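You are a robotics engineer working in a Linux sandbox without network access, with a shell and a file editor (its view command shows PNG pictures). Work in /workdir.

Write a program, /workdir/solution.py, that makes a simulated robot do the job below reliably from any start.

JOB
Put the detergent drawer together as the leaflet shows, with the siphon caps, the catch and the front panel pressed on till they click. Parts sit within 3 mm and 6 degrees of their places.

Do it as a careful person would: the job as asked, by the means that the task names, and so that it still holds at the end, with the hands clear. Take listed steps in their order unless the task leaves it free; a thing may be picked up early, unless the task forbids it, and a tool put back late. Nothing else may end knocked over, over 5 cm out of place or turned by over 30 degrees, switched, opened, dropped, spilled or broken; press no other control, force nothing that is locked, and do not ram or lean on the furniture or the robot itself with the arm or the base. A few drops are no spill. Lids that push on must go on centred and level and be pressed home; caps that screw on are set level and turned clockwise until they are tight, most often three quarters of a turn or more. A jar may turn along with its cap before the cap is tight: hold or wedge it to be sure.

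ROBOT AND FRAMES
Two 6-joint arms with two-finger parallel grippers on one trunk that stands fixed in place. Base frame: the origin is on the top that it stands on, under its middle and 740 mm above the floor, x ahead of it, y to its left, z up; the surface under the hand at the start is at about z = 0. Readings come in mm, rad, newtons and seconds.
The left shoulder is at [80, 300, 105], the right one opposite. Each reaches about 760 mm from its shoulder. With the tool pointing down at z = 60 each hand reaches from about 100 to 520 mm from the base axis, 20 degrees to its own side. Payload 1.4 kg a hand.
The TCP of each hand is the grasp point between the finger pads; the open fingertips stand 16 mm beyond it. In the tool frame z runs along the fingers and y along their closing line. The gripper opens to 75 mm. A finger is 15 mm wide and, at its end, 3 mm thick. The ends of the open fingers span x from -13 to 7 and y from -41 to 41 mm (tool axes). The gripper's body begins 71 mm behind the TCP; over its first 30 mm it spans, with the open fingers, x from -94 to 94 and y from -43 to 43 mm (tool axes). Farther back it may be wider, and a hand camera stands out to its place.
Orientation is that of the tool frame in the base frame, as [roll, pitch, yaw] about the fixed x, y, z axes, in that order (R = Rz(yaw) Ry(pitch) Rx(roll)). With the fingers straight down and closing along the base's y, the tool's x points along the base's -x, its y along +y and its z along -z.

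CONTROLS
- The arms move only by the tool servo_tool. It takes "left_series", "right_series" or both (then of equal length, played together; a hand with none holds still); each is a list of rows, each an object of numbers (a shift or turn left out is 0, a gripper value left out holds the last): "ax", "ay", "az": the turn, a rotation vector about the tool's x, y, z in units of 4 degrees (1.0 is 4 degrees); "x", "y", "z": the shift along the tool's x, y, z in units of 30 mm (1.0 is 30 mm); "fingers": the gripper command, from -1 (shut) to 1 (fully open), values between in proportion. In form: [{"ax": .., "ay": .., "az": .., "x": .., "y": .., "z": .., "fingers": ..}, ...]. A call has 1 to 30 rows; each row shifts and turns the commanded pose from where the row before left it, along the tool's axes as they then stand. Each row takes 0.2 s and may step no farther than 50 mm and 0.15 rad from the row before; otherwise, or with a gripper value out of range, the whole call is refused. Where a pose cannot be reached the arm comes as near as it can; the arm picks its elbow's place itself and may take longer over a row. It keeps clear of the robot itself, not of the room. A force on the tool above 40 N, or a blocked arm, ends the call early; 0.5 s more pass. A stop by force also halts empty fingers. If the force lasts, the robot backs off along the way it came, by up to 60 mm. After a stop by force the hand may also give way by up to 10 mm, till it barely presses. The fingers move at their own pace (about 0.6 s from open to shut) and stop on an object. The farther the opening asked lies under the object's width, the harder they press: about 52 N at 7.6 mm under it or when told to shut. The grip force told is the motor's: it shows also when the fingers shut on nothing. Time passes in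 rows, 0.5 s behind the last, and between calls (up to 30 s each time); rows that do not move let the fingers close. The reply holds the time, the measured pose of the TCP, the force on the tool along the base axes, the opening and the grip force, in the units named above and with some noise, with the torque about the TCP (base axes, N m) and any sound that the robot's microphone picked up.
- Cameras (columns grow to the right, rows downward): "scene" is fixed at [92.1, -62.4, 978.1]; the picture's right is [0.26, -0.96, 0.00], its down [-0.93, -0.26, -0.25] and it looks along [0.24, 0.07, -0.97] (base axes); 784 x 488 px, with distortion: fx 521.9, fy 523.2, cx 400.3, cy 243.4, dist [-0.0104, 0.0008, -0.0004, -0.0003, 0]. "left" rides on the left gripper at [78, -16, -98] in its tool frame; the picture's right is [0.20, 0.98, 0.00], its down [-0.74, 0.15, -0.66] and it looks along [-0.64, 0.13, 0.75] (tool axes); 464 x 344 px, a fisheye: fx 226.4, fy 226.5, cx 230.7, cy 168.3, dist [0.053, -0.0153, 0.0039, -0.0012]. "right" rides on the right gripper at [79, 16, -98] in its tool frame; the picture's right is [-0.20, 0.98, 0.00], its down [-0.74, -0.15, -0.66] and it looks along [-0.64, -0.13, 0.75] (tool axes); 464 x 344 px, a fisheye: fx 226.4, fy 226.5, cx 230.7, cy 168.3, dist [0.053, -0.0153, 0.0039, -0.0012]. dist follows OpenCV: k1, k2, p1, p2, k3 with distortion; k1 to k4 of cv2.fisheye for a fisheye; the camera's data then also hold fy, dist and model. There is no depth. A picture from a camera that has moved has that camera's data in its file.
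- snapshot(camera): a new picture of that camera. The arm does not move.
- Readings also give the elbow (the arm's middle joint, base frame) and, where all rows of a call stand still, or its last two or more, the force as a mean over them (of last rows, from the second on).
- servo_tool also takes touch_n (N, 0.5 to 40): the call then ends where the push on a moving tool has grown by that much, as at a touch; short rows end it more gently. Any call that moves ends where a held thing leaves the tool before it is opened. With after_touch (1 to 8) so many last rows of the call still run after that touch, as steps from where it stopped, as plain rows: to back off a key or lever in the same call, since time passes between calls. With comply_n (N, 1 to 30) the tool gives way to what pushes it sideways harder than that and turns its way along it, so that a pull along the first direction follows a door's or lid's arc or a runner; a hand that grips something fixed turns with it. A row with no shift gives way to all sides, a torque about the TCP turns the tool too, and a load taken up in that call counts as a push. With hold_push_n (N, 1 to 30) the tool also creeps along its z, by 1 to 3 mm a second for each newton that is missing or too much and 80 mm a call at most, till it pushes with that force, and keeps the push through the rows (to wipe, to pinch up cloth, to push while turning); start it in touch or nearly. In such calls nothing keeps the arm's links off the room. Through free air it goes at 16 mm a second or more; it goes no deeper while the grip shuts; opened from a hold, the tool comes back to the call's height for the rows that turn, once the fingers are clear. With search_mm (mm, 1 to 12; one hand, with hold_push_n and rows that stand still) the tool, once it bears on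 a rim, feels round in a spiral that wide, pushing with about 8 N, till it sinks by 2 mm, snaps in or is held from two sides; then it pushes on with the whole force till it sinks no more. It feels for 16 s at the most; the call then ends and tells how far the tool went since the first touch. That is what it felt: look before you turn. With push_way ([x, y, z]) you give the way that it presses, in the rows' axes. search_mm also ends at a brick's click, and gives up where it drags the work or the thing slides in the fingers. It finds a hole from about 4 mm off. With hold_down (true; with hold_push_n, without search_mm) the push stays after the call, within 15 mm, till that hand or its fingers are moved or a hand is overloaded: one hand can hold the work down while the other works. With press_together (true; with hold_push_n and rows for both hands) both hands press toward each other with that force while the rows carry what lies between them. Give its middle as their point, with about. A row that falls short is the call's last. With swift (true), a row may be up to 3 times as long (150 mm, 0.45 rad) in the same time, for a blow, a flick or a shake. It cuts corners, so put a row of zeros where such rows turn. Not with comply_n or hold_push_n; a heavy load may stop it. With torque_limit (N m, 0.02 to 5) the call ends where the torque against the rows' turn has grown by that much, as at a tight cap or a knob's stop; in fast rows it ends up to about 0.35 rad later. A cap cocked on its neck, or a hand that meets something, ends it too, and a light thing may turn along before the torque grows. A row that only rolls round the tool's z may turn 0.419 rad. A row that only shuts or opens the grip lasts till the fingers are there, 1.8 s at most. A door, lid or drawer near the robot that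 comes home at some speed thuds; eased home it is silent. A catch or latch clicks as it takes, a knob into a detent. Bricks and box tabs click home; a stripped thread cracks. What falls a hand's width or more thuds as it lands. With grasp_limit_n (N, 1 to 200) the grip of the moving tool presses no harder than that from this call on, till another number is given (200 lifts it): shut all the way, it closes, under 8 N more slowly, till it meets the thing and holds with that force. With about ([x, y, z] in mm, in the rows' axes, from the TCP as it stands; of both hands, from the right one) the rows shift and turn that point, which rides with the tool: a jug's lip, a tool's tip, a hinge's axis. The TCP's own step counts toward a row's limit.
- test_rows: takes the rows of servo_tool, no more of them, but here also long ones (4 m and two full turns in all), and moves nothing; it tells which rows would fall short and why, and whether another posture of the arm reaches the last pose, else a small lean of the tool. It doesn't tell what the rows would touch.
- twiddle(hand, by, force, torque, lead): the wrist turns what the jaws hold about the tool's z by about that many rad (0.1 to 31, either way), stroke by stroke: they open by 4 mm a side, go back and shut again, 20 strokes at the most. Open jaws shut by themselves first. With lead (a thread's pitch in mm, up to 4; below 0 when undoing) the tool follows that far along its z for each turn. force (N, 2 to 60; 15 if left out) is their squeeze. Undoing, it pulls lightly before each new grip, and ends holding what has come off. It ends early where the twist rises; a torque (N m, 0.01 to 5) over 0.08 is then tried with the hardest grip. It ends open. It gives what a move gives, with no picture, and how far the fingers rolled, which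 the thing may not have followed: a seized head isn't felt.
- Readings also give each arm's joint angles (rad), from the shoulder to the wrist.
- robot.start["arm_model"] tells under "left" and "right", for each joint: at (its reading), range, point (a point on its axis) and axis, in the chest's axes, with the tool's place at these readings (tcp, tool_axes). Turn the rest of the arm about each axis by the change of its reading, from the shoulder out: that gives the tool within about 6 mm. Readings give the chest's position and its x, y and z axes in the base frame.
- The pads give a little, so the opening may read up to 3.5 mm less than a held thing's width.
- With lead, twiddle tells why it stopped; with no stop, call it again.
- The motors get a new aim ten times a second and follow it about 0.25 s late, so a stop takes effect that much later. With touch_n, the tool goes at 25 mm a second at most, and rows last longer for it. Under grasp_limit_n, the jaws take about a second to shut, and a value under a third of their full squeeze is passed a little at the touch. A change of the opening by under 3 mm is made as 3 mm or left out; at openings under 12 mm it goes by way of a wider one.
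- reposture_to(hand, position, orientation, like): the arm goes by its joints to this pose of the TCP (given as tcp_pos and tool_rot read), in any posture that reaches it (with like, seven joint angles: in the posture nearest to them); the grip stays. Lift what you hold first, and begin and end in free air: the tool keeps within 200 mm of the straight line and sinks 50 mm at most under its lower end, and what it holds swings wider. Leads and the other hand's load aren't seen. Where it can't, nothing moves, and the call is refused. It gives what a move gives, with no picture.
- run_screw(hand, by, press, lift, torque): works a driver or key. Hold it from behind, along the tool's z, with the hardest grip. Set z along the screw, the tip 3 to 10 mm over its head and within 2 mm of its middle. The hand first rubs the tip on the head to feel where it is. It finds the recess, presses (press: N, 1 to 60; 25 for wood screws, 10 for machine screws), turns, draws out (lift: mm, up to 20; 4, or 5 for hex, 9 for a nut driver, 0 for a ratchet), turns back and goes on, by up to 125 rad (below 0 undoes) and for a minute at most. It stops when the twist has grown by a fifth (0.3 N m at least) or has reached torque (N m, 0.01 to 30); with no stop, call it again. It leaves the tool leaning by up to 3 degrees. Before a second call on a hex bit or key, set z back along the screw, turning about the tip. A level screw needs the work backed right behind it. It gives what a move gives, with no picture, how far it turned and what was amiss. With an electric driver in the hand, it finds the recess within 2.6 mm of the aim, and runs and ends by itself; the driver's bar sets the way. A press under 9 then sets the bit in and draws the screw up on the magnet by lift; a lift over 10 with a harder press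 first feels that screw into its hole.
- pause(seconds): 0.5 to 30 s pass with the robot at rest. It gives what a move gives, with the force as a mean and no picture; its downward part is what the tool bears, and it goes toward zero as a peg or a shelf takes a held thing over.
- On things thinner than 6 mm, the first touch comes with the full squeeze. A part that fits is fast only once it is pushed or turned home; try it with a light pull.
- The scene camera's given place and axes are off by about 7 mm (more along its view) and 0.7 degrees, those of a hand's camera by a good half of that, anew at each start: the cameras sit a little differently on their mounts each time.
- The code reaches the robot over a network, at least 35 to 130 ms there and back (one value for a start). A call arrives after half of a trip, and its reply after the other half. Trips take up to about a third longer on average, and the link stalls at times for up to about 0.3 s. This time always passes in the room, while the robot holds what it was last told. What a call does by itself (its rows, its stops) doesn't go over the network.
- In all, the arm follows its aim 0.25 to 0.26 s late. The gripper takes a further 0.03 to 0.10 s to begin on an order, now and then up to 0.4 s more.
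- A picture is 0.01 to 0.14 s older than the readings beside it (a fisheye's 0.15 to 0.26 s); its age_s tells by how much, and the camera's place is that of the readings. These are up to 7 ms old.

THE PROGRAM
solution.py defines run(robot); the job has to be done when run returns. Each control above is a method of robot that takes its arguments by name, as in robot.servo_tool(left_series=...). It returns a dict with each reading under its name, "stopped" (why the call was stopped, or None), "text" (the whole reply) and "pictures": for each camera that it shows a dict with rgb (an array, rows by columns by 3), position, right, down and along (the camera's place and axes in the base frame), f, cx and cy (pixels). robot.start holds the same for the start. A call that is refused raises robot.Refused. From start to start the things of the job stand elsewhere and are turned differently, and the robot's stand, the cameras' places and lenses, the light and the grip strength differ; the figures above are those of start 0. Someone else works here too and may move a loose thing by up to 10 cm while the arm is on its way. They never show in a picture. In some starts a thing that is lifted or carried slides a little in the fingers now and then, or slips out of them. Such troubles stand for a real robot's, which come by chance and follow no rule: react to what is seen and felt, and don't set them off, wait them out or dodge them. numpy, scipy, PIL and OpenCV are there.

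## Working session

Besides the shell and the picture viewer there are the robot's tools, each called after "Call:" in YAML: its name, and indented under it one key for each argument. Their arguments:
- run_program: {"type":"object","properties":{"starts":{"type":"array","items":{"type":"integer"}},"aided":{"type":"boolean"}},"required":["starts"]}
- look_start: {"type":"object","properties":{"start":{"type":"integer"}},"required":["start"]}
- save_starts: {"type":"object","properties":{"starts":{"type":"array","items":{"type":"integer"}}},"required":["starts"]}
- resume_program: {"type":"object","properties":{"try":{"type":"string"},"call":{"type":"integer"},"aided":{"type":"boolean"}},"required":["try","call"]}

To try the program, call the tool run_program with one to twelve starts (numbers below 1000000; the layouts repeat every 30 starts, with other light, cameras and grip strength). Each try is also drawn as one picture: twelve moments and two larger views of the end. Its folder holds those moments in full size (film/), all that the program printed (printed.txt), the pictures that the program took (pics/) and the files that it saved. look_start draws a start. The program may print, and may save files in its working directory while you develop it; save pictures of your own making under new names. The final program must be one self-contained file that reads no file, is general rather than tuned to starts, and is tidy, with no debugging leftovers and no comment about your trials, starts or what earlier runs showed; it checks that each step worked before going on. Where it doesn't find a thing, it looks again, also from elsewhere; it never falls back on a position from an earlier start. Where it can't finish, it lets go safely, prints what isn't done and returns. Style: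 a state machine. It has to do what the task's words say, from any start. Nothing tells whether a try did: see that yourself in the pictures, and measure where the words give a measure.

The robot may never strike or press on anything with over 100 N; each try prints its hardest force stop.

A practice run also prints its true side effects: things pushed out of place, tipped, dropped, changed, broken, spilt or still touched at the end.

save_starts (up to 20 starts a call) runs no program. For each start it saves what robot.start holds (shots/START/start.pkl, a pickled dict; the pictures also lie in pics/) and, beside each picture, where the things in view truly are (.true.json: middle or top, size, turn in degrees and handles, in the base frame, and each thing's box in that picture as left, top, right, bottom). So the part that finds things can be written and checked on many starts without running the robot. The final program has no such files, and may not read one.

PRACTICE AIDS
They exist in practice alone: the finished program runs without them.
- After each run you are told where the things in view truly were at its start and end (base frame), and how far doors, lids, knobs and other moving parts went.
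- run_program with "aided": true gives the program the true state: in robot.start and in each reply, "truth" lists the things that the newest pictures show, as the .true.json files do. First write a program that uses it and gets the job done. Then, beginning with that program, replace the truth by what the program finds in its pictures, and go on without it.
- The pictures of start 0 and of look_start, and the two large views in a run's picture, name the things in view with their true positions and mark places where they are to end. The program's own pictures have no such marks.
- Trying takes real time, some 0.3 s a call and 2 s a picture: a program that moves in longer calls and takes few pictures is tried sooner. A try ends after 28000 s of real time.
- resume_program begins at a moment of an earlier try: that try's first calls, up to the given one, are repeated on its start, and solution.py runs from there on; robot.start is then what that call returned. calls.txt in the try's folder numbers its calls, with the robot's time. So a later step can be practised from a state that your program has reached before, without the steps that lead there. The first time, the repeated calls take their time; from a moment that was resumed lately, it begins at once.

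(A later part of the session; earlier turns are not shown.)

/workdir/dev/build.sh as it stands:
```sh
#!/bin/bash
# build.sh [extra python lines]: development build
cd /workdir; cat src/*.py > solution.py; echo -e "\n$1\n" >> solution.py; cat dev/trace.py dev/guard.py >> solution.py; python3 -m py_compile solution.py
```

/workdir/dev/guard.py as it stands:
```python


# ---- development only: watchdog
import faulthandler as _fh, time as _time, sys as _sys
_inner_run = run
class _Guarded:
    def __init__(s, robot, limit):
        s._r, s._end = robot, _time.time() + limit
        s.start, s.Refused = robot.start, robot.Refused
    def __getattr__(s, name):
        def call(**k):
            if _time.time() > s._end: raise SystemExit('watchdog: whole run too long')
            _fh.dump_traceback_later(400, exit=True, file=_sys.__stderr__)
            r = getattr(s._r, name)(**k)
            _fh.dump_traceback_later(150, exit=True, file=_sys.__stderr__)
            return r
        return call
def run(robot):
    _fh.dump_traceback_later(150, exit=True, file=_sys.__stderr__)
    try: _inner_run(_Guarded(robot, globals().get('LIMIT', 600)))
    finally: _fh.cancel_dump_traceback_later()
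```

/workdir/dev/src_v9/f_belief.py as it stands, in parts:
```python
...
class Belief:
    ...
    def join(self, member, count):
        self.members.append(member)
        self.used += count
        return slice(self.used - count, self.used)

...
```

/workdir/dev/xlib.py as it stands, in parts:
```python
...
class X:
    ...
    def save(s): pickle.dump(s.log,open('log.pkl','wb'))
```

```bash
cd /workdir; cat src/d_vision.py
```

```text
# ---------------------------------------------------------------- pictures

DARK = "dark"
BLOOM = 0.26  # pixels by which a lit face seems to overhang its edge
TABLE = np.array(grid(range(120, 521, 20), range(-500, 501, 20), [0]))


def blur(image, sigma):
    return cv2.GaussianBlur(image, (0, 0), sigma)


def sample(image, uv, how=cv2.INTER_LINEAR):
    """Values of an image at pixel places; zero outside."""
    shape = uv.shape[:-1] + image.shape[2:]
    if uv.size == 0:
        return np.zeros(shape)
    return cv2.remap(image, uv.astype(np.float32).reshape(len(uv), -1, 2), None, how).reshape(shape)


class View:
    """A picture with its lens, split into brightness and colour."""

    def __init__(self, picture):
        self.rgb = picture["rgb"]
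        self.focal = np.array([picture["f"], picture["fy"]])
        self.centre = np.array([picture["cx"], picture["cy"]])
        self.dist = picture["dist"]
        self.fisheye = picture["model"] == "fisheye"
        left, _, right = np.linalg.svd(np.array([picture["right"], picture["down"], picture["along"]]).T)
        self.told = pose(left @ right, picture["position"])
        image = blur(self.rgb.astype(np.float32), 0.6)
        self.light = image.mean(-1)
        shares = image / np.maximum(self.light, 1)[..., None]
        plain = (self.light > 60) & (self.light < 220) & (np.ptp(shares, axis=-1) < 0.4)
        self.level = np.median(self.light[plain])
        red, green, blue = (image / np.median(shares[plain], axis=0)).transpose(2, 0, 1)
        self.chroma = blur(np.dstack([red - (green + blue) / 2, (green - blue) * 0.866]), 0.5)
        self.strength = np.linalg.norm(self.chroma, axis=-1) / (self.light + 12)
        self.hue = np.arctan2(self.chroma[..., 1], self.chroma[..., 0]) / DEG
        self.usable = np.zeros(self.light.shape, np.uint8)
        self.usable[3:-3, 3:-3] = 1
        if self.fisheye:
            rows, columns = np.indices(self.light.shape)
            self.usable[np.hypot(columns - self.centre[0], rows - self.centre[1]) > 261] = 0
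        self.slopes = {}

    def lens(self, slant):
        """Distance from the picture's middle, in focal lengths, of rays at these angles."""
        d = self.dist
        if self.fisheye:
            t = np.minimum(slant * slant, 2.2)
            return slant * (1 + t * (d[0] + t * (d[1] + t * (d[2] + t * d[3]))))
        radius = np.tan(np.minimum(slant, 1.2))
        t = np.minimum(radius * radius, 2)
        return radius * (1 + t * (d[0] + t * d[1]))

    def project(self, points):
        across = np.hypot(points[..., 0], points[..., 1]) + 1e-9
        scale = self.lens(np.arctan2(across, points[..., 2])) / across
        return points[..., :2] * scale[..., None] * self.focal + self.centre

    def rays(self, uv):
        flat = (uv - self.centre) / self.focal
        radius = np.linalg.norm(flat, axis=-1, keepdims=True) + 1e-9
        slants = np.linspace(0, 1.2, 400)
        slant = np.interp(radius, self.lens(slants), slants)
        return np.concatenate([flat / radius * np.sin(slant), np.cos(slant)], axis=-1)

    def shows(self, uv):
        return sample(self.usable, uv[:, None], cv2.INTER_NEAREST)[:, 0] > 0

    def over_table(self, image):
        """An image less its usual value on the table."""
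        uv = self.project(apply(inv(self.told), TABLE))
        uv = uv[self.shows(uv) & (sample(self.light, uv[:, None])[:, 0] > 0.4 * self.level)]
        return image - np.median(sample(image, uv[:, None]) if len(uv) > 30 else image)

    def share(self, colour):
        """For each pixel, from 0 to 1, how surely it has this colour."""
        if colour is None:
            cream = blur((self.chroma.sum(-1) * 0.7 / (self.light + 12)).astype(np.float32), 1) / 0.08
            white = np.minimum(self.over_table(cream), 0.7) + self.over_table(np.log(self.light + 10))
            plain = cv2.erode((self.strength < 0.24).astype(np.uint8), np.ones((3, 3), np.uint8))
            return (np.clip(white * 4 - 0.6, 0, 1) * plain).astype(np.float32)
        hue, strength = colour
        off = np.abs((self.hue - hue + 180) % 360 - 180)
        width = 11 if 15 < hue < 60 else 24
        return (np.clip(self.strength / strength * 3.5 - 1.2, 0, 1) * np.clip((width - off) / 4, 0, 1)).astype(np.float32)

    def signals(self, colour):
        """Two images to find edges in: brightness, and what sets this colour off from the rest."""
        if colour in (None, DARK):
            return np.dstack([self.light, -self.light])
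        way = np.array([np.cos(colour[0] * DEG), np.sin(colour[0] * DEG)], np.float32)
        return np.dstack([self.light, self.chroma @ way / colour[1] * 0.6]).astype(np.float32)

    def slope(self, colour, sigma):
        """Gradients of both signals after blurring, against the brightness around."""
        if (colour, sigma) not in self.slopes:
            image = blur(self.signals(colour), sigma)
            gradient = np.stack([cv2.Sobel(image, -1, 1, 0), cv2.Sobel(image, -1, 0, 1)], -1) * sigma / 8
            self.slopes[colour, sigma] = (gradient / (image[..., :1, None] + 20)).reshape(*self.light.shape, 4)
        return self.slopes[colour, sigma]


class Outline:
    """The edges of a shape that a camera sees, each with the side that should be the brighter one.

    Light comes from the way that is up; where that is zero, or close under a wall, either side may be the brighter one.
    """

    def __init__(self, view, shape, colour, T, up, screens=()):
        self.view, self.colour = view, colour
        eye = inv(T)[:3, 3]
        ray = unit(eye - shape.point)
        facing_first, facing_second = (shape.first * ray).sum(1) > 0, (shape.second * ray).sum(1) > 0
        crease = facing_first & facing_second
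        i = np.flatnonzero((facing_first != facing_second) | (crease & shape.sharp))
        i = i[~shape.hides(eye, shape.point[i] + 0.3 * unit(shape.first[i] + shape.second[i]) + 0.3 * ray[i])]
        self.whole = len(i)
        i = i[view.shows(view.project(apply(T, shape.point[i])))]
        for screen, place, margin in screens:
            local = inv(place)
            i = i[~screen.hides(local[:3, 3], apply(local @ T, shape.point[i]), margin)]
        point, first, second, crease = shape.point[i], shape.first[i], shape.second[i], crease[i]
        grazing = unit(np.cross(shape.along[i], ray[i]))
        outward = np.where(crease[:, None], unit(first + second), grazing * np.sign((grazing * (first + second)).sum(1))[:, None])
        point = point + shape.rounding[i, None] * (outward - first - second)
        soft = crease & (shape.rounding[i] > 1)
        uv = view.project(apply(T, point))
        along = view.project(apply(T, point + shape.along[i])) - uv
        lit_first = np.where(crease, first @ up > second @ up, facing_first[i])[:, None]
        lit, other = np.where(lit_first, first, second), np.where(lit_first, second, first)
        inward = unit(lit * (lit * other).sum(1)[:, None] - other)
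        normal = unit(along)[:, ::-1] * [-1, 1]
        normal *= np.sign(((view.project(apply(T, point + 0.5 * inward)) - uv) * normal).sum(1))[:, None]
        beside = apply(inv(T), view.rays(uv - 1.5 * normal) * 3000)
        rim = ~crease & ~shape.hides(eye, beside)
        top = (lit @ up > 0.7) & ~(crease & (other @ up > 0.7)) & (shape.distance(point + 6 * inward + 8 * lit) > 0)
        length = np.linalg.norm(along, axis=1)
        keep = length > 0.25 * np.linalg.norm(shape.along[i], axis=1) * view.focal[0] / np.linalg.norm(eye - point, axis=1)
        keep &= rim | (colour != DARK)
        self.channel = (rim & (colour is not None)).astype(int)[keep]
        self.signed = (top | (rim & (colour is not None)))[keep]
        self.point, self.uv, self.normal, self.rim = point[keep], uv[keep], normal[keep], rim[keep]
        self.weight = np.minimum(length[keep] / 3, 1) * np.where(self.signed, 1, 0.4) * np.where(soft[keep], 0.25, 1)
        self.telling = self.signed | (not up.any())
        self.length = length[keep][self.telling].sum()

    def steps(self, reach):
        """Places and clearness of the steps in the picture across each edge."""
        across = np.arange(-reach - 1, reach + 1.01, 0.5)
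        along = self.normal[:, ::-1] * [-1, 1]
        places = (self.uv[:, None, None] + across[:, None, None] * self.normal[:, None, None]
                  + np.array([-1.2, 0, 1.2])[:, None] * along[:, None, None])
        profile = sample(self.view.signals(self.colour), places).mean(2)
        profile = profile[np.arange(len(profile)), :, self.channel] * 120 / self.view.level
        rise = profile[:, 2:] - profile[:, :-2]
        rise = np.where(self.signed[:, None], rise, np.abs(rise))
        before, here, after = rise[:, :-2], rise[:, 1:-1], rise[:, 2:]
        peak = (here >= before) & (here > after) & (here > 2)
        place = across[2:-2] + 0.25 * (before - after) / np.minimum(before - 2 * here + after, -1e-6)
        return np.where(peak, place, 99) + BLOOM * (self.signed & (self.channel == 0))[:, None], np.minimum(here / 10, 1) * peak

    def slopes(self, T):
        """Pixel places of the edges, and how they move across themselves as the shape is nudged."""
        points = apply(T, self.point)
        uv = self.view.project(points)
        shift = np.stack([((self.view.project(points + 0.1 * T[:3, k]) - uv) * self.normal).sum(1) * 10
                          for k in range(3)], 1)
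        return uv, np.c_[shift, np.cross(self.point, shift)]


def search(outline, T, cov, pixels):
    """Random search for the pose whose edges lie best on the picture's, within the covariance."""
    rng = np.random.default_rng(0)
    i = np.flatnonzero(outline.telling)
    i = i[::max(1, len(i) // 150)]
    point = outline.point[i]
    way = np.zeros((len(i), 2, 2))
    way[np.arange(len(i)), outline.channel[i]] = outline.normal[i]
    root = np.linalg.cholesky(cov + 1e-12 * np.eye(6))
    tries = rng.normal(size=(int(np.clip(pixels ** 2 * 12, 200, 3000)), 6)) * 1.2
    tries[0], scale = 0, 1.0
    while True:
        sigma = 3.0 if scale * pixels > 6 else 2.0 if scale * pixels > 2.5 else 1.2
        moves = tries @ root.T
        moved = point @ Rotation.from_rotvec(moves[:, 3:]).as_matrix().transpose(0, 2, 1) + moves[:, None, :3]
        slope = sample(outline.view.slope(outline.colour, sigma), outline.view.project(apply(T, moved)))
        steps = np.tanh((slope * way.reshape(-1, 4)).sum(-1) / 0.06)
        score = np.where(outline.signed[i], steps, np.abs(steps)).mean(1) - 0.002 * (tries ** 2).sum(1)
        best = tries[np.argsort(-score)[:24]]
        scale *= 0.6
        if scale * pixels < 0.6:
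            return T @ nudge(root @ best[0])
        jolts = rng.normal(size=(240, 6)) * scale * rng.uniform(0.2, 1, (240, 1))
        tries = np.vstack([best, best[rng.integers(len(best), size=240)] + jolts])


class Sighting:
    """A shape's pose in a camera's frame, fitted to the picture from a guess with a covariance.

    score: how well its edges match on average; support: the same summed up; seen: the share of them that is in view.
    """

    def __init__(self, view, shape, colour, guess, cov, up, screens=()):
        self.pose, self.score, self.support, self.length, self.seen = guess, 0.0, 0.0, 0.0, 0.0
        outline = Outline(view, shape, colour, guess, up, screens)
        if outline.length < 15:
            return
        slopes = outline.slopes(guess)[1]
        pixels = np.sqrt(((slopes @ cov) * slopes).sum(1).mean())
        T = search(outline, guess, cov, pixels) if pixels > 1.2 else guess
        prior = np.linalg.inv(cov + spread(0.01, 0.01))
        for reach in (3.5, 2.5, 2.0):
            outline = Outline(view, shape, colour, T, up, screens)
            if outline.length < 15:
                return
            places, clear = outline.steps(reach)
            rows = np.arange(len(places))
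            for sigma in reach * np.array([0.6, 0.4, 0.3, 0.3]):
                uv, slopes = outline.slopes(T)
                gaps = places - ((uv - outline.uv) * outline.normal).sum(1)[:, None]
                likeness = clear * np.exp(-0.5 * (gaps / sigma) ** 2)
                pick = likeness.argmax(1)
                gap, match = gaps[rows, pick], likeness[rows, pick]
                weighted = slopes.T * match * outline.weight / sigma ** 2
                self.information = weighted @ slopes
                move = np.linalg.solve(self.information + prior, weighted @ gap - prior @ offset(inv(guess) @ T))
                self.pull = weighted @ gap - self.information @ move
                T = T @ nudge(move)
        self.pose, self.length, self.seen = T, outline.length, len(outline.point) / outline.whole
        self.score = np.average(match[outline.telling], weights=outline.weight[outline.telling])
        self.support = (match - 0.4) @ outline.weight


def silhouette(view, kind, T):
    """The pixels that a thing covers, as a mask and the place of the mask's corner."""
    outlines = [view.project(apply(T, points)) for points in kind.lumps]
    corner = np.floor(np.vstack(outlines).min(0)).astype(int) - 8
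    size = np.ceil(np.vstack(outlines).max(0)).astype(int) + 8 - corner
    mask = np.zeros(size[::-1], np.uint8)
    for outline in outlines:
        cv2.fillConvexPoly(mask, cv2.convexHull(((outline - corner) * 16).astype(np.int32)), 1, shift=4)
    return mask, corner


def window(image, corner, shape):
    """Part of an image; zero outside."""
    shift = np.float32([[1, 0, -corner[0]], [0, 1, -corner[1]]])
    return cv2.warpAffine(image, shift, (int(shape[1]), int(shape[0])), flags=cv2.INTER_NEAREST)


def contrast(view, kind, T, share, free, reach):
    """How much better a thing's silhouette has its colour than the ring round it, at the best shift in pixels."""
    mask, corner = silhouette(view, kind, T)
    ring = cv2.dilate(mask, np.ones((9, 9), np.uint8)) - cv2.dilate(mask, np.ones((3, 3), np.uint8))
    shape = np.add(mask.shape, 2 * reach)
    share, free = window(share, corner - reach, shape), window(free, corner - reach, shape)
    means = []
    for part in (mask.astype(np.float32), ring.astype(np.float32)):
        count = cv2.matchTemplate(free, part, cv2.TM_CCORR)
        means.append((cv2.matchTemplate(share * free, part, cv2.TM_CCORR) / (count + 5), count / (part.sum() + 1)))
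    (inside, shown), (outside, _) = means
    score = (inside - outside) * np.minimum(shown / kind.enough, 1)
    best = np.unravel_index(score.argmax(), score.shape)
    return score[best], np.array(best[::-1]) - reach


def recess(view, T):
    """By how much a patch as long as the recess is darker than both its sides, on the front of a panel at this pose."""
    places = np.reshape(grid(range(-85, 86), [-19.6], range(10, 36)), (171, -1, 3))
    light = cv2.blur(np.log(sample(view.light, view.project(apply(T, places))) + 5), (9, 5))
    rise = light[10:] - light[:-10]
    return np.minimum(-rise[:-RECESS], rise[RECESS:]).max()


def ribbing(view, T):
    """How clearly the catch's ribs show if it has this pose, as lines on its top or as teeth on its outline.

    Above 1 is clear; zero if they can't be told from there.
    """
    ray = unit(inv(T)[:3, 3] - [0, 0, 27])
    if abs(ray[0]) > 0.85:
        lines, channel, clear = grid([9 * np.sign(ray[0])], np.linspace(25.5, 30, 10)), 1, 0.015
    elif ray[2] > 0.4:
        lines, channel, clear = grid(np.linspace(-7, 7, 20), [27.6]), 0, 0.01
    else:
        return 0
    y = np.linspace(-12, 12, 49)
    values = sample(view.signals(ORANGE), view.project(apply(T, [[(x, along, z) for along in y] for x, z in lines])))
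    taper = np.cos(y / 13 * np.pi / 2)
    trends = np.linalg.qr(taper[:, None] * np.vander(y, 4))[0]
    beat = taper * np.exp(2j * np.pi * y / RIB_PITCH)
    beat = taper * (beat - trends @ (trends.T @ beat)) * 2 / (taper @ taper)
    return abs(values[..., channel].mean(0) @ beat) / (values[..., 0].mean() + 1) / clear
```

```bash
cd /workdir; dev/build.sh "LIMIT=3600\nOVERLAYS=True"; cd dev; timeout 550 python3 smoke.py 0 2>&1 | tail -5; cd ..; cat src/*.py > solution.py; python3 -m py_compile solution.py; grep -nE "open\(|pickle|truth|trace|print" solution.py
```

```text
[194 0s] finish second cap cpu 19
[196 0s] plans/taps panel:3/3 catch:1/0 gate:1/0 basket:1/0 bleach:1/0 softener:1/0 first:1/0 second:2/0
1058:    return max(kind.turns, key=lambda S: np.trace((T @ S)[:3, :3].T @ wanted[:3, :3]))
1148:        return self.drawer.known and np.trace(slopes @ self.belief.cov @ slopes.T) < (2.5 * DEG) ** 2
1780:                print("halted:", trouble)
1785:            print("not done:", name)
2297:            print("no click was heard from the", part.name)
```

Call:
run_program:
  starts: [216,217,218,219,220,221,222,223,224,225,226,227]
  aided: false

```text
start 216: the program ran to its end; ended at 587 s after 316 calls; force stops 0; side effects: none; picture: runs/030_start216/film.png
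truly, at the start (base frame, mm): detergent drawer middle [330.0, 193.0, 23.0], turned -99.0 degrees; softener cup middle [543.0, -14.0, 28.0], turned -118.0 degrees; bleach cup middle [393.0, 356.0, 28.0], turned -177.0 degrees; tablet basket middle [546.0, 416.0, 28.0], turned 98.0 degrees; liquid gate middle [398.0, -110.0, 37.0], turned -90.0 degrees; siphon cap middle [272.0, 34.0, 34.0], turned -69.0 degrees; siphon cap middle [541.0, 114.0, 14.0], turned -121.0 degrees; release catch middle [384.0, 28.0, 14.0], turned -99.0 degrees; drawer front panel middle [296.0, 456.0, 36.0], turned -103.0 degrees; detergent drawer leaflet middle [710.0, 165.0, 133.0], turned -91.0 degrees
truly, at the end (base frame, mm): detergent drawer middle [341.0, 191.0, 23.0], turned -99.0 degrees; softener cup middle [275.0, 165.0, 32.0], turned -99.0 degrees; bleach cup middle [361.0, 151.0, 32.0], turned 81.0 degrees; tablet basket middle [269.0, 232.0, 32.0], turned 82.0 degrees; liquid gate middle [409.0, 210.0, 35.0], turned -99.0 degrees; siphon cap middle [275.0, 165.0, 43.0], turned 119.0 degrees; siphon cap middle [361.0, 151.0, 43.0], turned -114.0 degrees; release catch middle [426.0, 141.0, 48.0], turned 81.0 degrees; drawer front panel middle [216.0, 210.0, 36.0], turned -99.0 degrees

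start 217: the program ran to its end; ended at 762 s after 430 calls; force stops 0; side effects: none; picture: runs/030_start217/film.png
truly, at the start (base frame, mm): detergent drawer middle [338.0, 124.0, 23.0], turned -115.0 degrees; softener cup middle [529.0, -113.0, 28.0], turned -17.0 degrees; bleach cup middle [483.0, 324.0, 28.0], turned 125.0 degrees; tablet basket middle [388.0, 293.0, 28.0], turned -85.0 degrees; liquid gate middle [398.0, -210.0, 37.0], turned -90.0 degrees; siphon cap middle [333.0, -92.0, 34.0], turned -82.0 degrees; siphon cap middle [457.0, -117.0, 34.0], turned -82.0 degrees; release catch middle [402.0, -60.0, 10.0], turned -46.0 degrees; drawer front panel middle [219.0, 373.0, 15.0], turned -30.0 degrees; detergent drawer leaflet middle [689.0, 29.0, 133.0], turned -89.0 degrees
truly, at the end (base frame, mm): detergent drawer middle [337.0, 129.0, 23.0], turned -115.0 degrees; softener cup middle [266.0, 122.0, 32.0], turned 65.0 degrees; bleach cup middle [347.0, 85.0, 32.0], turned 65.0 degrees; tablet basket middle [281.0, 189.0, 32.0], turned 65.0 degrees; liquid gate middle [409.0, 129.0, 35.0], turned -116.0 degrees; siphon cap middle [266.0, 122.0, 43.0], turned -67.0 degrees; siphon cap middle [347.0, 85.0, 43.0], turned 175.0 degrees; release catch middle [405.0, 57.0, 48.0], turned -115.0 degrees; drawer front panel middle [224.0, 183.0, 36.0], turned -115.0 degrees

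start 218: the program ran to its end; ended at 675 s after 332 calls; force stops 0; side effects: none; picture: runs/030_start218/film.png
truly, at the start (base frame, mm): detergent drawer middle [357.0, -302.0, 23.0], turned -101.0 degrees; softener cup middle [140.0, -440.0, 28.0], turned 176.0 degrees; bleach cup middle [347.0, -146.0, 28.0], turned -99.0 degrees; tablet basket middle [546.0, -98.0, 28.0], turned -49.0 degrees; liquid gate middle [398.0, -610.0, 37.0], turned -90.0 degrees; siphon cap middle [201.0, -534.0, 14.0], turned -88.0 degrees; siphon cap middle [473.0, -448.0, 34.0], turned -80.0 degrees; release catch middle [292.0, -443.0, 14.0], turned -114.0 degrees; drawer front panel middle [197.0, -90.0, 15.0], turned 135.0 degrees
truly, at the end (base frame, mm): detergent drawer middle [367.0, -307.0, 23.0], turned -100.0 degrees; softener cup middle [301.0, -332.0, 32.0], turned -100.0 degrees; bleach cup middle [387.0, -348.0, 32.0], turned -100.0 degrees; tablet basket middle [297.0, -265.0, 32.0], turned -99.0 degrees; liquid gate middle [435.0, -289.0, 35.0], turned 80.0 degrees; siphon cap middle [387.0, -348.0, 43.0], turned 121.0 degrees; siphon cap middle [301.0, -332.0, 43.0], turned -55.0 degrees; release catch middle [451.0, -358.0, 48.0], turned 81.0 degrees; drawer front panel middle [243.0, -285.0, 36.0], turned -100.0 degrees

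start 219: the program ran to its end; ended at 641 s after 339 calls; force stops 0; side effects: none; picture: runs/030_start219/film.png
truly, at the start (base frame, mm): detergent drawer middle [315.0, -23.0, 23.0], turned -91.0 degrees; softener cup middle [516.0, 41.0, 28.0], turned -145.0 degrees; bleach cup middle [373.0, 253.0, 28.0], turned -85.0 degrees; tablet basket middle [149.0, 182.0, 28.0], turned -45.0 degrees; liquid gate middle [398.0, -310.0, 37.0], turned -90.0 degrees; siphon cap middle [194.0, -182.0, 34.0], turned -96.0 degrees; siphon cap middle [352.0, -228.0, 34.0], turned -67.0 degrees; release catch middle [263.0, -130.0, 14.0], turned -70.0 degrees; drawer front panel middle [362.0, 145.0, 15.0], turned 170.0 degrees; detergent drawer leaflet middle [707.0, 22.0, 133.0], turned -90.0 degrees
truly, at the end (base frame, mm): detergent drawer middle [324.0, -27.0, 23.0], turned -91.0 degrees; softener cup middle [261.0, -63.0, 32.0], turned -91.0 degrees; bleach cup middle [349.0, -64.0, 32.0], turned -91.0 degrees; tablet basket middle [248.0, 3.0, 32.0], turned -91.0 degrees; liquid gate middle [390.0, 1.0, 35.0], turned 89.0 degrees; siphon cap middle [261.0, -63.0, 43.0], turned -65.0 degrees; siphon cap middle [349.0, -64.0, 43.0], turned -53.0 degrees; release catch middle [415.0, -65.0, 48.0], turned -90.0 degrees; drawer front panel middle [198.0, -25.0, 36.0], turned -91.0 degrees

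start 220: the program ran to its end; ended at 744 s after 394 calls; force stops 0; side effects: none; picture: runs/030_start220/film.png
truly, at the start (base frame, mm): detergent drawer middle [266.0, 41.0, 23.0], turned -83.0 degrees; softener cup middle [329.0, -123.0, 28.0], turned 47.0 degrees; bleach cup middle [496.0, 89.0, 28.0], turned -63.0 degrees; tablet basket middle [434.0, 263.0, 28.0], turned 104.0 degrees; liquid gate middle [398.0, -310.0, 37.0], turned -90.0 degrees; siphon cap middle [217.0, -228.0, 34.0], turned -112.0 degrees; siphon cap middle [438.0, -221.0, 14.0], turned -134.0 degrees; release catch middle [452.0, -52.0, 10.0], turned 35.0 degrees; drawer front panel middle [298.0, 280.0, 36.0], turned -67.0 degrees; detergent drawer leaflet middle [669.0, -64.0, 133.0], turned -85.0 degrees
truly, at the end (base frame, mm): detergent drawer middle [267.0, 36.0, 23.0], turned -84.0 degrees; softener cup middle [210.0, -7.0, 32.0], turned 97.0 degrees; bleach cup middle [298.0, 3.0, 32.0], turned -84.0 degrees; tablet basket middle [188.0, 57.0, 32.0], turned -83.0 degrees; liquid gate middle [328.0, 73.0, 35.0], turned 96.0 degrees; siphon cap middle [298.0, 3.0, 43.0], turned 60.0 degrees; siphon cap middle [210.0, -7.0, 43.0], turned 139.0 degrees; release catch middle [362.0, 10.0, 48.0], turned -83.0 degrees; drawer front panel middle [142.0, 22.0, 36.0], turned -84.0 degrees

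start 221: the program ran to its end; ended at 618 s after 361 calls; force stops 0; side effects: none; picture: runs/030_start221/film.png
truly, at the start (base frame, mm): detergent drawer middle [362.0, 6.0, 23.0], turned -88.0 degrees; softener cup middle [535.0, -203.0, 28.0], turned 155.0 degrees; bleach cup middle [509.0, 238.0, 28.0], turned -153.0 degrees; tablet basket middle [416.0, 146.0, 28.0], turned -27.0 degrees; liquid gate middle [398.0, -310.0, 37.0], turned -90.0 degrees; siphon cap middle [315.0, -287.0, 34.0], turned -127.0 degrees; siphon cap middle [487.0, -109.0, 34.0], turned -95.0 degrees; release catch middle [432.0, -162.0, 14.0], turned -83.0 degrees; drawer front panel middle [266.0, 251.0, 15.0], turned 64.0 degrees; detergent drawer leaflet middle [700.0, 22.0, 133.0], turned -89.0 degrees
truly, at the end (base frame, mm): detergent drawer middle [364.0, 8.0, 23.0], turned -89.0 degrees; softener cup middle [303.0, -30.0, 32.0], turned 91.0 degrees; bleach cup middle [392.0, -29.0, 32.0], turned -89.0 degrees; tablet basket middle [287.0, 36.0, 32.0], turned -89.0 degrees; liquid gate middle [429.0, 38.0, 35.0], turned -89.0 degrees; siphon cap middle [392.0, -29.0, 43.0], turned 119.0 degrees; siphon cap middle [303.0, -30.0, 43.0], turned -77.0 degrees; release catch middle [457.0, -27.0, 48.0], turned -90.0 degrees; drawer front panel middle [239.0, 5.0, 36.0], turned -89.0 degrees

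start 222: the program ran to its end; ended at 863 s after 451 calls; force stops 0; side effects: none; picture: runs/030_start222/film.png
truly, at the start (base frame, mm): detergent drawer middle [316.0, 167.0, 23.0], turned -88.0 degrees; softener cup middle [228.0, -3.0, 28.0], turned -44.0 degrees; bleach cup middle [503.0, 45.0, 28.0], turned 7.0 degrees; tablet basket middle [452.0, 392.0, 28.0], turned -100.0 degrees; liquid gate middle [398.0, -110.0, 37.0], turned -90.0 degrees; siphon cap middle [350.0, -18.0, 34.0], turned -122.0 degrees; siphon cap middle [422.0, -15.0, 14.0], turned -80.0 degrees; release catch middle [320.0, 51.0, 10.0], turned 165.0 degrees; drawer front panel middle [207.0, 377.0, 15.0], turned -42.0 degrees; detergent drawer leaflet middle [689.0, 178.0, 133.0], turned -86.0 degrees
truly, at the end (base frame, mm): detergent drawer middle [316.0, 172.0, 23.0], turned -88.0 degrees; softener cup middle [256.0, 132.0, 32.0], turned -88.0 degrees; bleach cup middle [345.0, 136.0, 32.0], turned 92.0 degrees; tablet basket middle [239.0, 198.0, 32.0], turned 92.0 degrees; liquid gate middle [380.0, 203.0, 35.0], turned -87.0 degrees; siphon cap middle [256.0, 132.0, 43.0], turned 111.0 degrees; siphon cap middle [345.0, 136.0, 43.0], turned 120.0 degrees; release catch middle [410.0, 139.0, 48.0], turned 92.0 degrees; drawer front panel middle [191.0, 167.0, 36.0], turned -88.0 degrees

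start 223: the program ran to its end; ended at 737 s after 410 calls; force stops 0; side effects: none; picture: runs/030_start223/film.png
truly, at the start (base frame, mm): detergent drawer middle [375.0, -26.0, 23.0], turned 83.0 degrees; softener cup middle [566.0, -292.0, 28.0], turned -127.0 degrees; bleach cup middle [384.0, 314.0, 28.0], turned -145.0 degrees; tablet basket middle [104.0, 98.0, 28.0], turned 94.0 degrees; liquid gate middle [398.0, -310.0, 37.0], turned -90.0 degrees; siphon cap middle [172.0, -248.0, 14.0], turned -101.0 degrees; siphon cap middle [489.0, -183.0, 34.0], turned -125.0 degrees; release catch middle [411.0, -154.0, 10.0], turned 55.0 degrees; drawer front panel middle [304.0, 112.0, 15.0], turned -5.0 degrees; detergent drawer leaflet middle [670.0, 112.0, 133.0], turned -86.0 degrees
truly, at the end (base frame, mm): detergent drawer middle [370.0, -23.0, 23.0], turned 84.0 degrees; softener cup middle [435.0, 7.0, 32.0], turned -96.0 degrees; bleach cup middle [347.0, 17.0, 32.0], turned -96.0 degrees; tablet basket middle [443.0, -60.0, 32.0], turned 85.0 degrees; liquid gate middle [302.0, -45.0, 35.0], turned 83.0 degrees; siphon cap middle [435.0, 7.0, 43.0], turned -155.0 degrees; siphon cap middle [347.0, 17.0, 43.0], turned -94.0 degrees; release catch middle [282.0, 23.0, 48.0], turned -95.0 degrees; drawer front panel middle [495.0, -36.0, 36.0], turned 84.0 degrees

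start 224: the program ran to its end; ended at 700 s after 397 calls; force stops 0; side effects: none; picture: runs/030_start224/film.png
truly, at the start (base frame, mm): detergent drawer middle [392.0, 6.0, 23.0], turned -79.0 degrees; softener cup middle [172.0, -202.0, 28.0], turned 9.0 degrees; bleach cup middle [559.0, 273.0, 28.0], turned 63.0 degrees; tablet basket middle [381.0, 256.0, 28.0], turned -45.0 degrees; liquid gate middle [398.0, -310.0, 37.0], turned -90.0 degrees; siphon cap middle [271.0, -220.0, 34.0], turned -105.0 degrees; siphon cap middle [523.0, -171.0, 14.0], turned 3.0 degrees; release catch middle [369.0, -124.0, 10.0], turned -30.0 degrees; drawer front panel middle [196.0, 237.0, 36.0], turned -99.0 degrees; detergent drawer leaflet middle [690.0, 3.0, 133.0], turned -89.0 degrees
truly, at the end (base frame, mm): detergent drawer middle [399.0, 2.0, 23.0], turned -79.0 degrees; softener cup middle [346.0, -45.0, 32.0], turned -79.0 degrees; bleach cup middle [433.0, -28.0, 32.0], turned 101.0 degrees; tablet basket middle [318.0, 17.0, 32.0], turned -79.0 degrees; liquid gate middle [458.0, 44.0, 35.0], turned -79.0 degrees; siphon cap middle [346.0, -45.0, 43.0], turned -45.0 degrees; siphon cap middle [433.0, -28.0, 43.0], turned -76.0 degrees; release catch middle [496.0, -16.0, 48.0], turned -80.0 degrees; drawer front panel middle [276.0, -21.0, 36.0], turned -79.0 degrees

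start 225: the program ran to its end; ended at 728 s after 390 calls; force stops 0; side effects: none; picture: runs/030_start225/film.png
truly, at the start (base frame, mm): detergent drawer middle [315.0, 155.0, 23.0], turned -97.0 degrees; softener cup middle [496.0, -23.0, 28.0], turned -2.0 degrees; bleach cup middle [497.0, 451.0, 28.0], turned -88.0 degrees; tablet basket middle [355.0, 288.0, 28.0], turned -93.0 degrees; liquid gate middle [398.0, -160.0, 37.0], turned -90.0 degrees; siphon cap middle [341.0, -147.0, 34.0], turned -86.0 degrees; siphon cap middle [416.0, -34.0, 14.0], turned 149.0 degrees; release catch middle [487.0, 168.0, 10.0], turned 64.0 degrees; drawer front panel middle [315.0, 368.0, 15.0], turned 170.0 degrees; detergent drawer leaflet middle [677.0, 172.0, 133.0], turned -97.0 degrees
truly, at the end (base frame, mm): detergent drawer middle [320.0, 157.0, 23.0], turned -97.0 degrees; softener cup middle [255.0, 128.0, 32.0], turned 83.0 degrees; bleach cup middle [343.0, 117.0, 32.0], turned 83.0 degrees; tablet basket middle [248.0, 195.0, 32.0], turned 82.0 degrees; liquid gate middle [388.0, 178.0, 35.0], turned -97.0 degrees; siphon cap middle [255.0, 128.0, 43.0], turned -48.0 degrees; siphon cap middle [343.0, 117.0, 43.0], turned 156.0 degrees; release catch middle [407.0, 110.0, 48.0], turned 83.0 degrees; drawer front panel middle [196.0, 172.0, 36.0], turned -97.0 degrees

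start 226: the program ran to its end; ended at 774 s after 420 calls; force stops 0; side effects: none; picture: runs/030_start226/film.png
truly, at the start (base frame, mm): detergent drawer middle [360.0, 192.0, 23.0], turned -94.0 degrees; softener cup middle [504.0, -45.0, 28.0], turned 70.0 degrees; bleach cup middle [399.0, 514.0, 28.0], turned -162.0 degrees; tablet basket middle [418.0, 390.0, 28.0], turned -91.0 degrees; liquid gate middle [348.0, -110.0, 37.0], turned -90.0 degrees; siphon cap middle [286.0, -73.0, 14.0], turned -39.0 degrees; siphon cap middle [477.0, 24.0, 34.0], turned -102.0 degrees; release catch middle [408.0, -6.0, 10.0], turned 112.0 degrees; drawer front panel middle [238.0, 435.0, 15.0], turned 74.0 degrees; detergent drawer leaflet middle [621.0, 253.0, 133.0], turned -90.0 degrees
truly, at the end (base frame, mm): detergent drawer middle [357.0, 194.0, 23.0], turned -94.0 degrees; softener cup middle [293.0, 161.0, 32.0], turned 86.0 degrees; bleach cup middle [382.0, 156.0, 32.0], turned 86.0 degrees; tablet basket middle [283.0, 228.0, 32.0], turned 86.0 degrees; liquid gate middle [424.0, 218.0, 35.0], turned -94.0 degrees; siphon cap middle [293.0, 161.0, 43.0], turned -32.0 degrees; siphon cap middle [382.0, 156.0, 43.0], turned -90.0 degrees; release catch middle [446.0, 151.0, 48.0], turned -95.0 degrees; drawer front panel middle [232.0, 203.0, 36.0], turned -94.0 degrees

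start 227: the program ran to its end; ended at 732 s after 396 calls; force stops 0; side effects: none; picture: runs/030_start227/film.png
truly, at the start (base frame, mm): detergent drawer middle [227.0, 69.0, 23.0], turned -115.0 degrees; softener cup middle [217.0, -124.0, 28.0], turned 18.0 degrees; bleach cup middle [453.0, 237.0, 28.0], turned -106.0 degrees; tablet basket middle [358.0, 301.0, 28.0], turned -81.0 degrees; liquid gate middle [298.0, -260.0, 37.0], turned -90.0 degrees; siphon cap middle [109.0, -98.0, 14.0], turned 104.0 degrees; siphon cap middle [333.0, -146.0, 34.0], turned -79.0 degrees; release catch middle [284.0, -102.0, 14.0], turned -94.0 degrees; drawer front panel middle [222.0, 325.0, 36.0], turned -98.0 degrees; detergent drawer leaflet middle [534.0, -86.0, 133.0], turned -96.0 degrees
truly, at the end (base frame, mm): detergent drawer middle [236.0, 67.0, 23.0], turned -115.0 degrees; softener cup middle [166.0, 59.0, 32.0], turned 65.0 degrees; bleach cup middle [245.0, 22.0, 32.0], turned -115.0 degrees; tablet basket middle [179.0, 126.0, 32.0], turned -116.0 degrees; liquid gate middle [308.0, 67.0, 35.0], turned -115.0 degrees; siphon cap middle [245.0, 22.0, 43.0], turned -157.0 degrees; siphon cap middle [166.0, 59.0, 43.0], turned 172.0 degrees; release catch middle [305.0, -5.0, 48.0], turned 65.0 degrees; drawer front panel middle [122.0, 120.0, 36.0], turned -115.0 degrees
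```

```bash
cd /workdir; cp solution.py dev/final_030.py; ls runs/030_start216 | head -20; for d in runs/030_*; do echo "$d: $(cat $d/printed.txt | tr '\n' '|' | cut -c1-300)"; done; head -5 runs/030_start216/calls.txt | cut -c1-250; grep -c -i "snap\b" runs/030_*/calls.txt
```

```text
calls.txt
film
film.png
pics
printed.txt
solution.py
runs/030_start216: 
runs/030_start217: 
runs/030_start218: 
runs/030_start219: 
runs/030_start220: 
runs/030_start221: 
runs/030_start222: 
runs/030_start223: 
runs/030_start224: 
runs/030_start225: 
runs/030_start226: 
runs/030_start227: 
1 6.4 s servo_tool
2 12.6 s servo_tool
3 12.6 s snapshot
4 18.8 s snapshot
5 20.6 s snapshot
runs/030_start216/calls.txt:0
runs/030_start217/calls.txt:0
runs/030_start218/calls.txt:0
runs/030_start219/calls.txt:0
runs/030_start220/calls.txt:0
runs/030_start221/calls.txt:0
runs/030_start222/calls.txt:0
runs/030_start223/calls.txt:0
runs/030_start224/calls.txt:0
runs/030_start225/calls.txt:0
runs/030_start226/calls.txt:0
runs/030_start227/calls.txt:0
```

View /workdir/runs/030_start222/film.png

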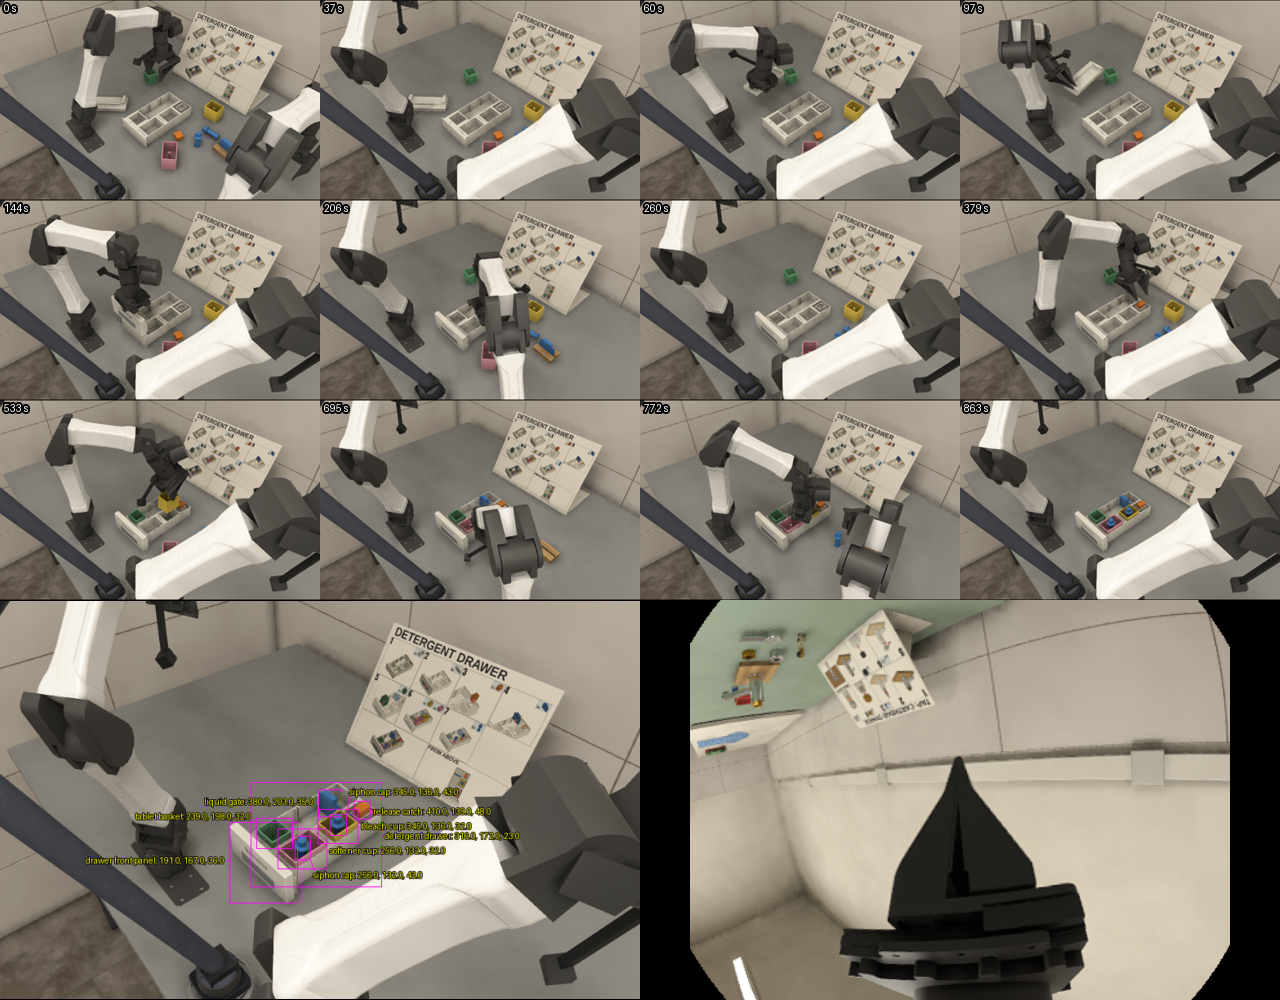

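```bash
cd /workdir; cat > dev/measure.py <<'E'
"""measure.py: reads lines 'start: drawer x y z t; soft ...' (nine things in the tool's order) from stdin"""
import sys,numpy as np
names=['soft','bleach','basket','gate','capA','capB','catch','panel']
homes={'soft':(36.5,-61.5,32),'bleach':(36.5,26.7,32),'basket':(-29.5,-76.5,32),'gate':(-29.5,65.3,35),'catch':(36.45,92.2,48),'panel':(0,-125.9,36)}
for l in sys.stdin:
    if not l.strip(): continue
    s,r=l.split(':'); v=np.array([[float(x) for x in p.split()] for p in r.split(';')])
    a=np.radians(v[0,3]); R=np.array([[np.cos(a),-np.sin(a)],[np.sin(a),np.cos(a)]])
    out=[];worst=0;wt=0
    for n,p in zip(names,v[1:]):
        loc=np.r_[R.T@(p[:2]-v[0,:2]),p[2]]
        if n.startswith('cap'):
            e=min(np.linalg.norm(np.r_[p[:2]-c[:2],p[2]-43]) for c in v[1:3]); t=0
        else:
            e=np.linalg.norm(loc-homes[n]); t=(p[3]-v[0,3]+(180 if n=='panel' else 90))%(360 if n=='panel' else 180)-(180 if n=='panel' else 90)
        out.append('%s %.1f/%d'%(n,e,t)); worst=max(worst,e); wt=max(wt,abs(t))
    print(s,'worst %.1f mm %d deg |'%(worst,wt),' '.join(out))
E
python3 dev/measure.py <<'E'
216: 341 191 23 -99; 275 165 32 -99; 361 151 32 81; 269 232 32 82; 409 210 35 -99; 275 165 43 0; 361 151 43 0; 426 141 48 81; 216 210 36 -99
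217: 337 129 23 -115; 266 122 32 65; 347 85 32 65; 281 189 32 65; 409 129 35 -116; 266 122 43 0; 347 85 43 0; 405 57 48 -115; 224 183 36 -115
218: 367 -307 23 -100; 301 -332 32 -100; 387 -348 32 -100; 297 -265 32 -99; 435 -289 35 80; 387 -348 43 0; 301 -332 43 0; 451 -358 48 81; 243 -285 36 -100
219: 324 -27 23 -91; 261 -63 32 -91; 349 -64 32 -91; 248 3 32 -91; 390 1 35 89; 261 -63 43 0; 349 -64 43 0; 415 -65 48 -90; 198 -25 36 -91
220: 267 36 23 -84; 210 -7 32 97; 298 3 32 -84; 188 57 32 -83; 328 73 35 96; 298 3 43 0; 210 -7 43 0; 362 10 48 -83; 142 22 36 -84
221: 364 8 23 -89; 303 -30 32 91; 392 -29 32 -89; 287 36 32 -89; 429 38 35 -89; 392 -29 43 0; 303 -30 43 0; 457 -27 48 -90; 239 5 36 -89
222: 316 172 23 -88; 256 132 32 -88; 345 136 32 92; 239 198 32 92; 380 203 35 -87; 256 132 43 0; 345 136 43 0; 410 139 48 92; 191 167 36 -88
223: 370 -23 23 84; 435 7 32 -96; 347 17 32 -96; 443 -60 32 85; 302 -45 35 83; 435 7 43 0; 347 17 43 0; 282 23 48 -95; 495 -36 36 84
224: 399 2 23 -79; 346 -45 32 -79; 433 -28 32 101; 318 17 32 -79; 458 44 35 -79; 346 -45 43 0; 433 -28 43 0; 496 -16 48 -80; 276 -21 36 -79
225: 320 157 23 -97; 255 128 32 83; 343 117 32 83; 248 195 32 82; 388 178 35 -97; 255 128 43 0; 343 117 43 0; 407 110 48 83; 196 172 36 -97
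226: 357 194 23 -94; 293 161 32 86; 382 156 32 86; 283 228 32 86; 424 218 35 -94; 293 161 43 0; 382 156 43 0; 446 151 48 -95; 232 203 36 -94
227: 236 67 23 -115; 166 59 32 65; 245 22 32 -115; 179 126 32 -116; 308 67 35 -115; 245 22 43 0; 166 59 43 0; 305 -5 48 65; 122 120 36 -115
E
ls runs/030_start216/film; python3 -c "
from PIL import Image
import glob
print(Image.open(sorted(glob.glob('runs/030_start216/film/*'))[0]).size)"; ls shots | head -50 | paste -sd' '; ls shots/0/pics; ls dev | paste -sd' '; ls view | paste -sd' ' | cut -c1-1500
```

```text
216 worst 1.1 mm 1 deg | soft 0.6/0 bleach 0.7/0 basket 1.1/1 gate 1.1/0 capA 0.0/0 capB 0.0/0 catch 0.6/0 panel 1.0/0
217 worst 1.4 mm 1 deg | soft 0.2/0 bleach 1.3/0 basket 1.3/0 gate 0.9/-1 capA 0.0/0 capB 0.0/0 catch 0.2/0 panel 1.4/0
218 worst 1.5 mm 1 deg | soft 0.9/0 bleach 0.4/0 basket 0.4/1 gate 1.5/0 capA 0.0/0 capB 0.0/0 catch 1.0/1 panel 0.1/0
219 worst 1.1 mm 1 deg | soft 1.0/0 bleach 1.1/0 basket 0.8/0 gate 0.4/0 capA 0.0/0 capB 0.0/0 catch 0.6/1 panel 0.2/0
220 worst 1.2 mm 1 deg | soft 0.4/1 bleach 0.8/0 basket 0.4/1 gate 1.2/0 capA 0.0/0 capB 0.0/0 catch 0.8/1 panel 0.9/0
221 worst 1.2 mm 1 deg | soft 0.5/0 bleach 1.2/0 basket 0.2/0 gate 0.7/0 capA 0.0/0 capB 0.0/0 catch 0.2/-1 panel 1.2/0
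222 worst 1.4 mm 1 deg | soft 1.4/0 bleach 1.1/0 basket 0.9/0 gate 0.8/1 capA 0.0/0 capB 0.0/0 catch 0.6/0 panel 1.0/0
223 worst 0.9 mm 1 deg | soft 0.1/0 bleach 0.9/0 basket 0.3/1 gate 0.5/-1 capA 0.0/0 capB 0.0/0 catch 0.2/1 panel 0.3/0
224 worst 1.2 mm 1 deg | soft 0.7/0 bleach 1.1/0 basket 0.7/0 gate 0.8/0 capA 0.0/0 capB 0.0/0 catch 0.5/-1 panel 1.2/0
225 worst 1.1 mm 1 deg | soft 0.6/0 bleach 1.1/0 basket 0.7/-1 gate 0.5/0 capA 0.0/0 capB 0.0/0 catch 0.4/0 panel 1.0/0
226 worst 1.0 mm 1 deg | soft 0.9/0 bleach 1.0/0 basket 0.8/0 gate 0.9/0 capA 0.0/0 capB 0.0/0 catch 0.5/-1 panel 0.6/0
227 worst 1.5 mm 1 deg | soft 1.5/0 bleach 0.7/0 basket 0.2/-1 gate 0.9/0 capA 0.0/0 capB 0.0/0 catch 0.8/0 panel 0.2/0
00_0s.png
01_19s.png
02_56s.png
03_81s.png
04_103s.png
05_131s.png
06_180s.png
07_229s.png
08_292s.png
09_366s.png
10_484s.png
11_587s.png
(640, 400)
0 1 10 11 12 13 14 15 16 17 18 19 2 20 21 22 23 24 25 26 27 28 29 3 4 5 6 7 8 9
000_left.json
000_left.png
000_left.true.json
000_right.json
000_right.png
000_right.true.json
000_scene.json
000_scene.png
000_scene.true.json
a1.py a2.py a3.py a4.py a5.py a6.py a7.py bias.py bias2.py bias3.py bias4.py build.sh c1.py cam.py cands.py catchcrop.py crop.py depths.py drops.py dry.py e1.py edges.py f1.py f2.py facing.py facing2.py facing3.py fake.py final_030.py fing.py fz.py fz2.py fz3.py gates.py grips.py guard.py heldviews.py hem.py hookgrips.py jl.py kin.py ld.py leaf.py lean.py lib.py lk.sh m1.py mark.py mark2.py mark3.py measure.py mksurv.py models.py mont.py ov.py p1.py p2.py p3.py p4.py p5.py pn1.py q1.py q2.py q3.py q4.py q5.py rb1.py rb2.py replay.py rests.py rival.py rival2.py rival3.py rl.py rw.py s1.py scr.py seq.py settle.py sheet.py smoke.py snaps.py src_v1 src_v2 src_v3 src_v4 src_v5 src_v6 src_v7 src_v8 src_v9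 st.sh surp.py surv.py surveys t.sh t1.py t2.pkl t2.py t3.py t4.py t5.py t6.py t7.pkl t7.py t8.py tr.sh trace.py trk.py truthw.py v1.py vis.py weak.py white.py x1.py x2.py x3.py x4.py x5.py xlib.py xlib2.py y1.py y2.py y3.py y4.py y5.py
a.png b.png c.png hem1.png hem2.png hem3.png m0.png m1.png m2.png m3.png m4.png
```

```bash
cd /workdir; cat dev/leaf.py | head -40; python3 - <<'E'
from PIL import Image
import glob
ims=[Image.open(sorted(glob.glob(d+'/film/*'))[-1]).convert('RGB') for d in sorted(glob.glob('runs/030_*'))]
S=Image.new('RGB',(640*3,400*4))
for i,im in enumerate(ims): S.paste(im,(640*(i%3),400*(i//3)))
S.save('view/a.png')
E
```

```text
from cam import *
ims=[]
for s in range(30):
    d=start(s); T=[t for t in truth(s) if 'leaflet' in t['name']]
    if not T: T=[dict(centre=[700,-300,133],yaw=-90)]
    t=T[0]; R=Rot.from_euler('z',t['yaw'],degrees=True).as_matrix(); c=np.array(t['centre'])*[1,1,0]
    a=np.radians(28); V=R@np.array([0,-np.sin(a),-np.cos(a)]); O=c+R@np.array([-220,-96,0])-V*310
    im=warp(d['pictures']['scene'],O,R[:,0],V,440,320,1.4)[:,:,::-1].copy()
    cv2.putText(im,str(s),(230,140),0,1,(0,0,255),2); ims.append(im)
cv2.imwrite('/workdir/view/a.png',np.vstack([np.hstack(ims[i:i+5]) for i in range(0,30,5)]))
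```

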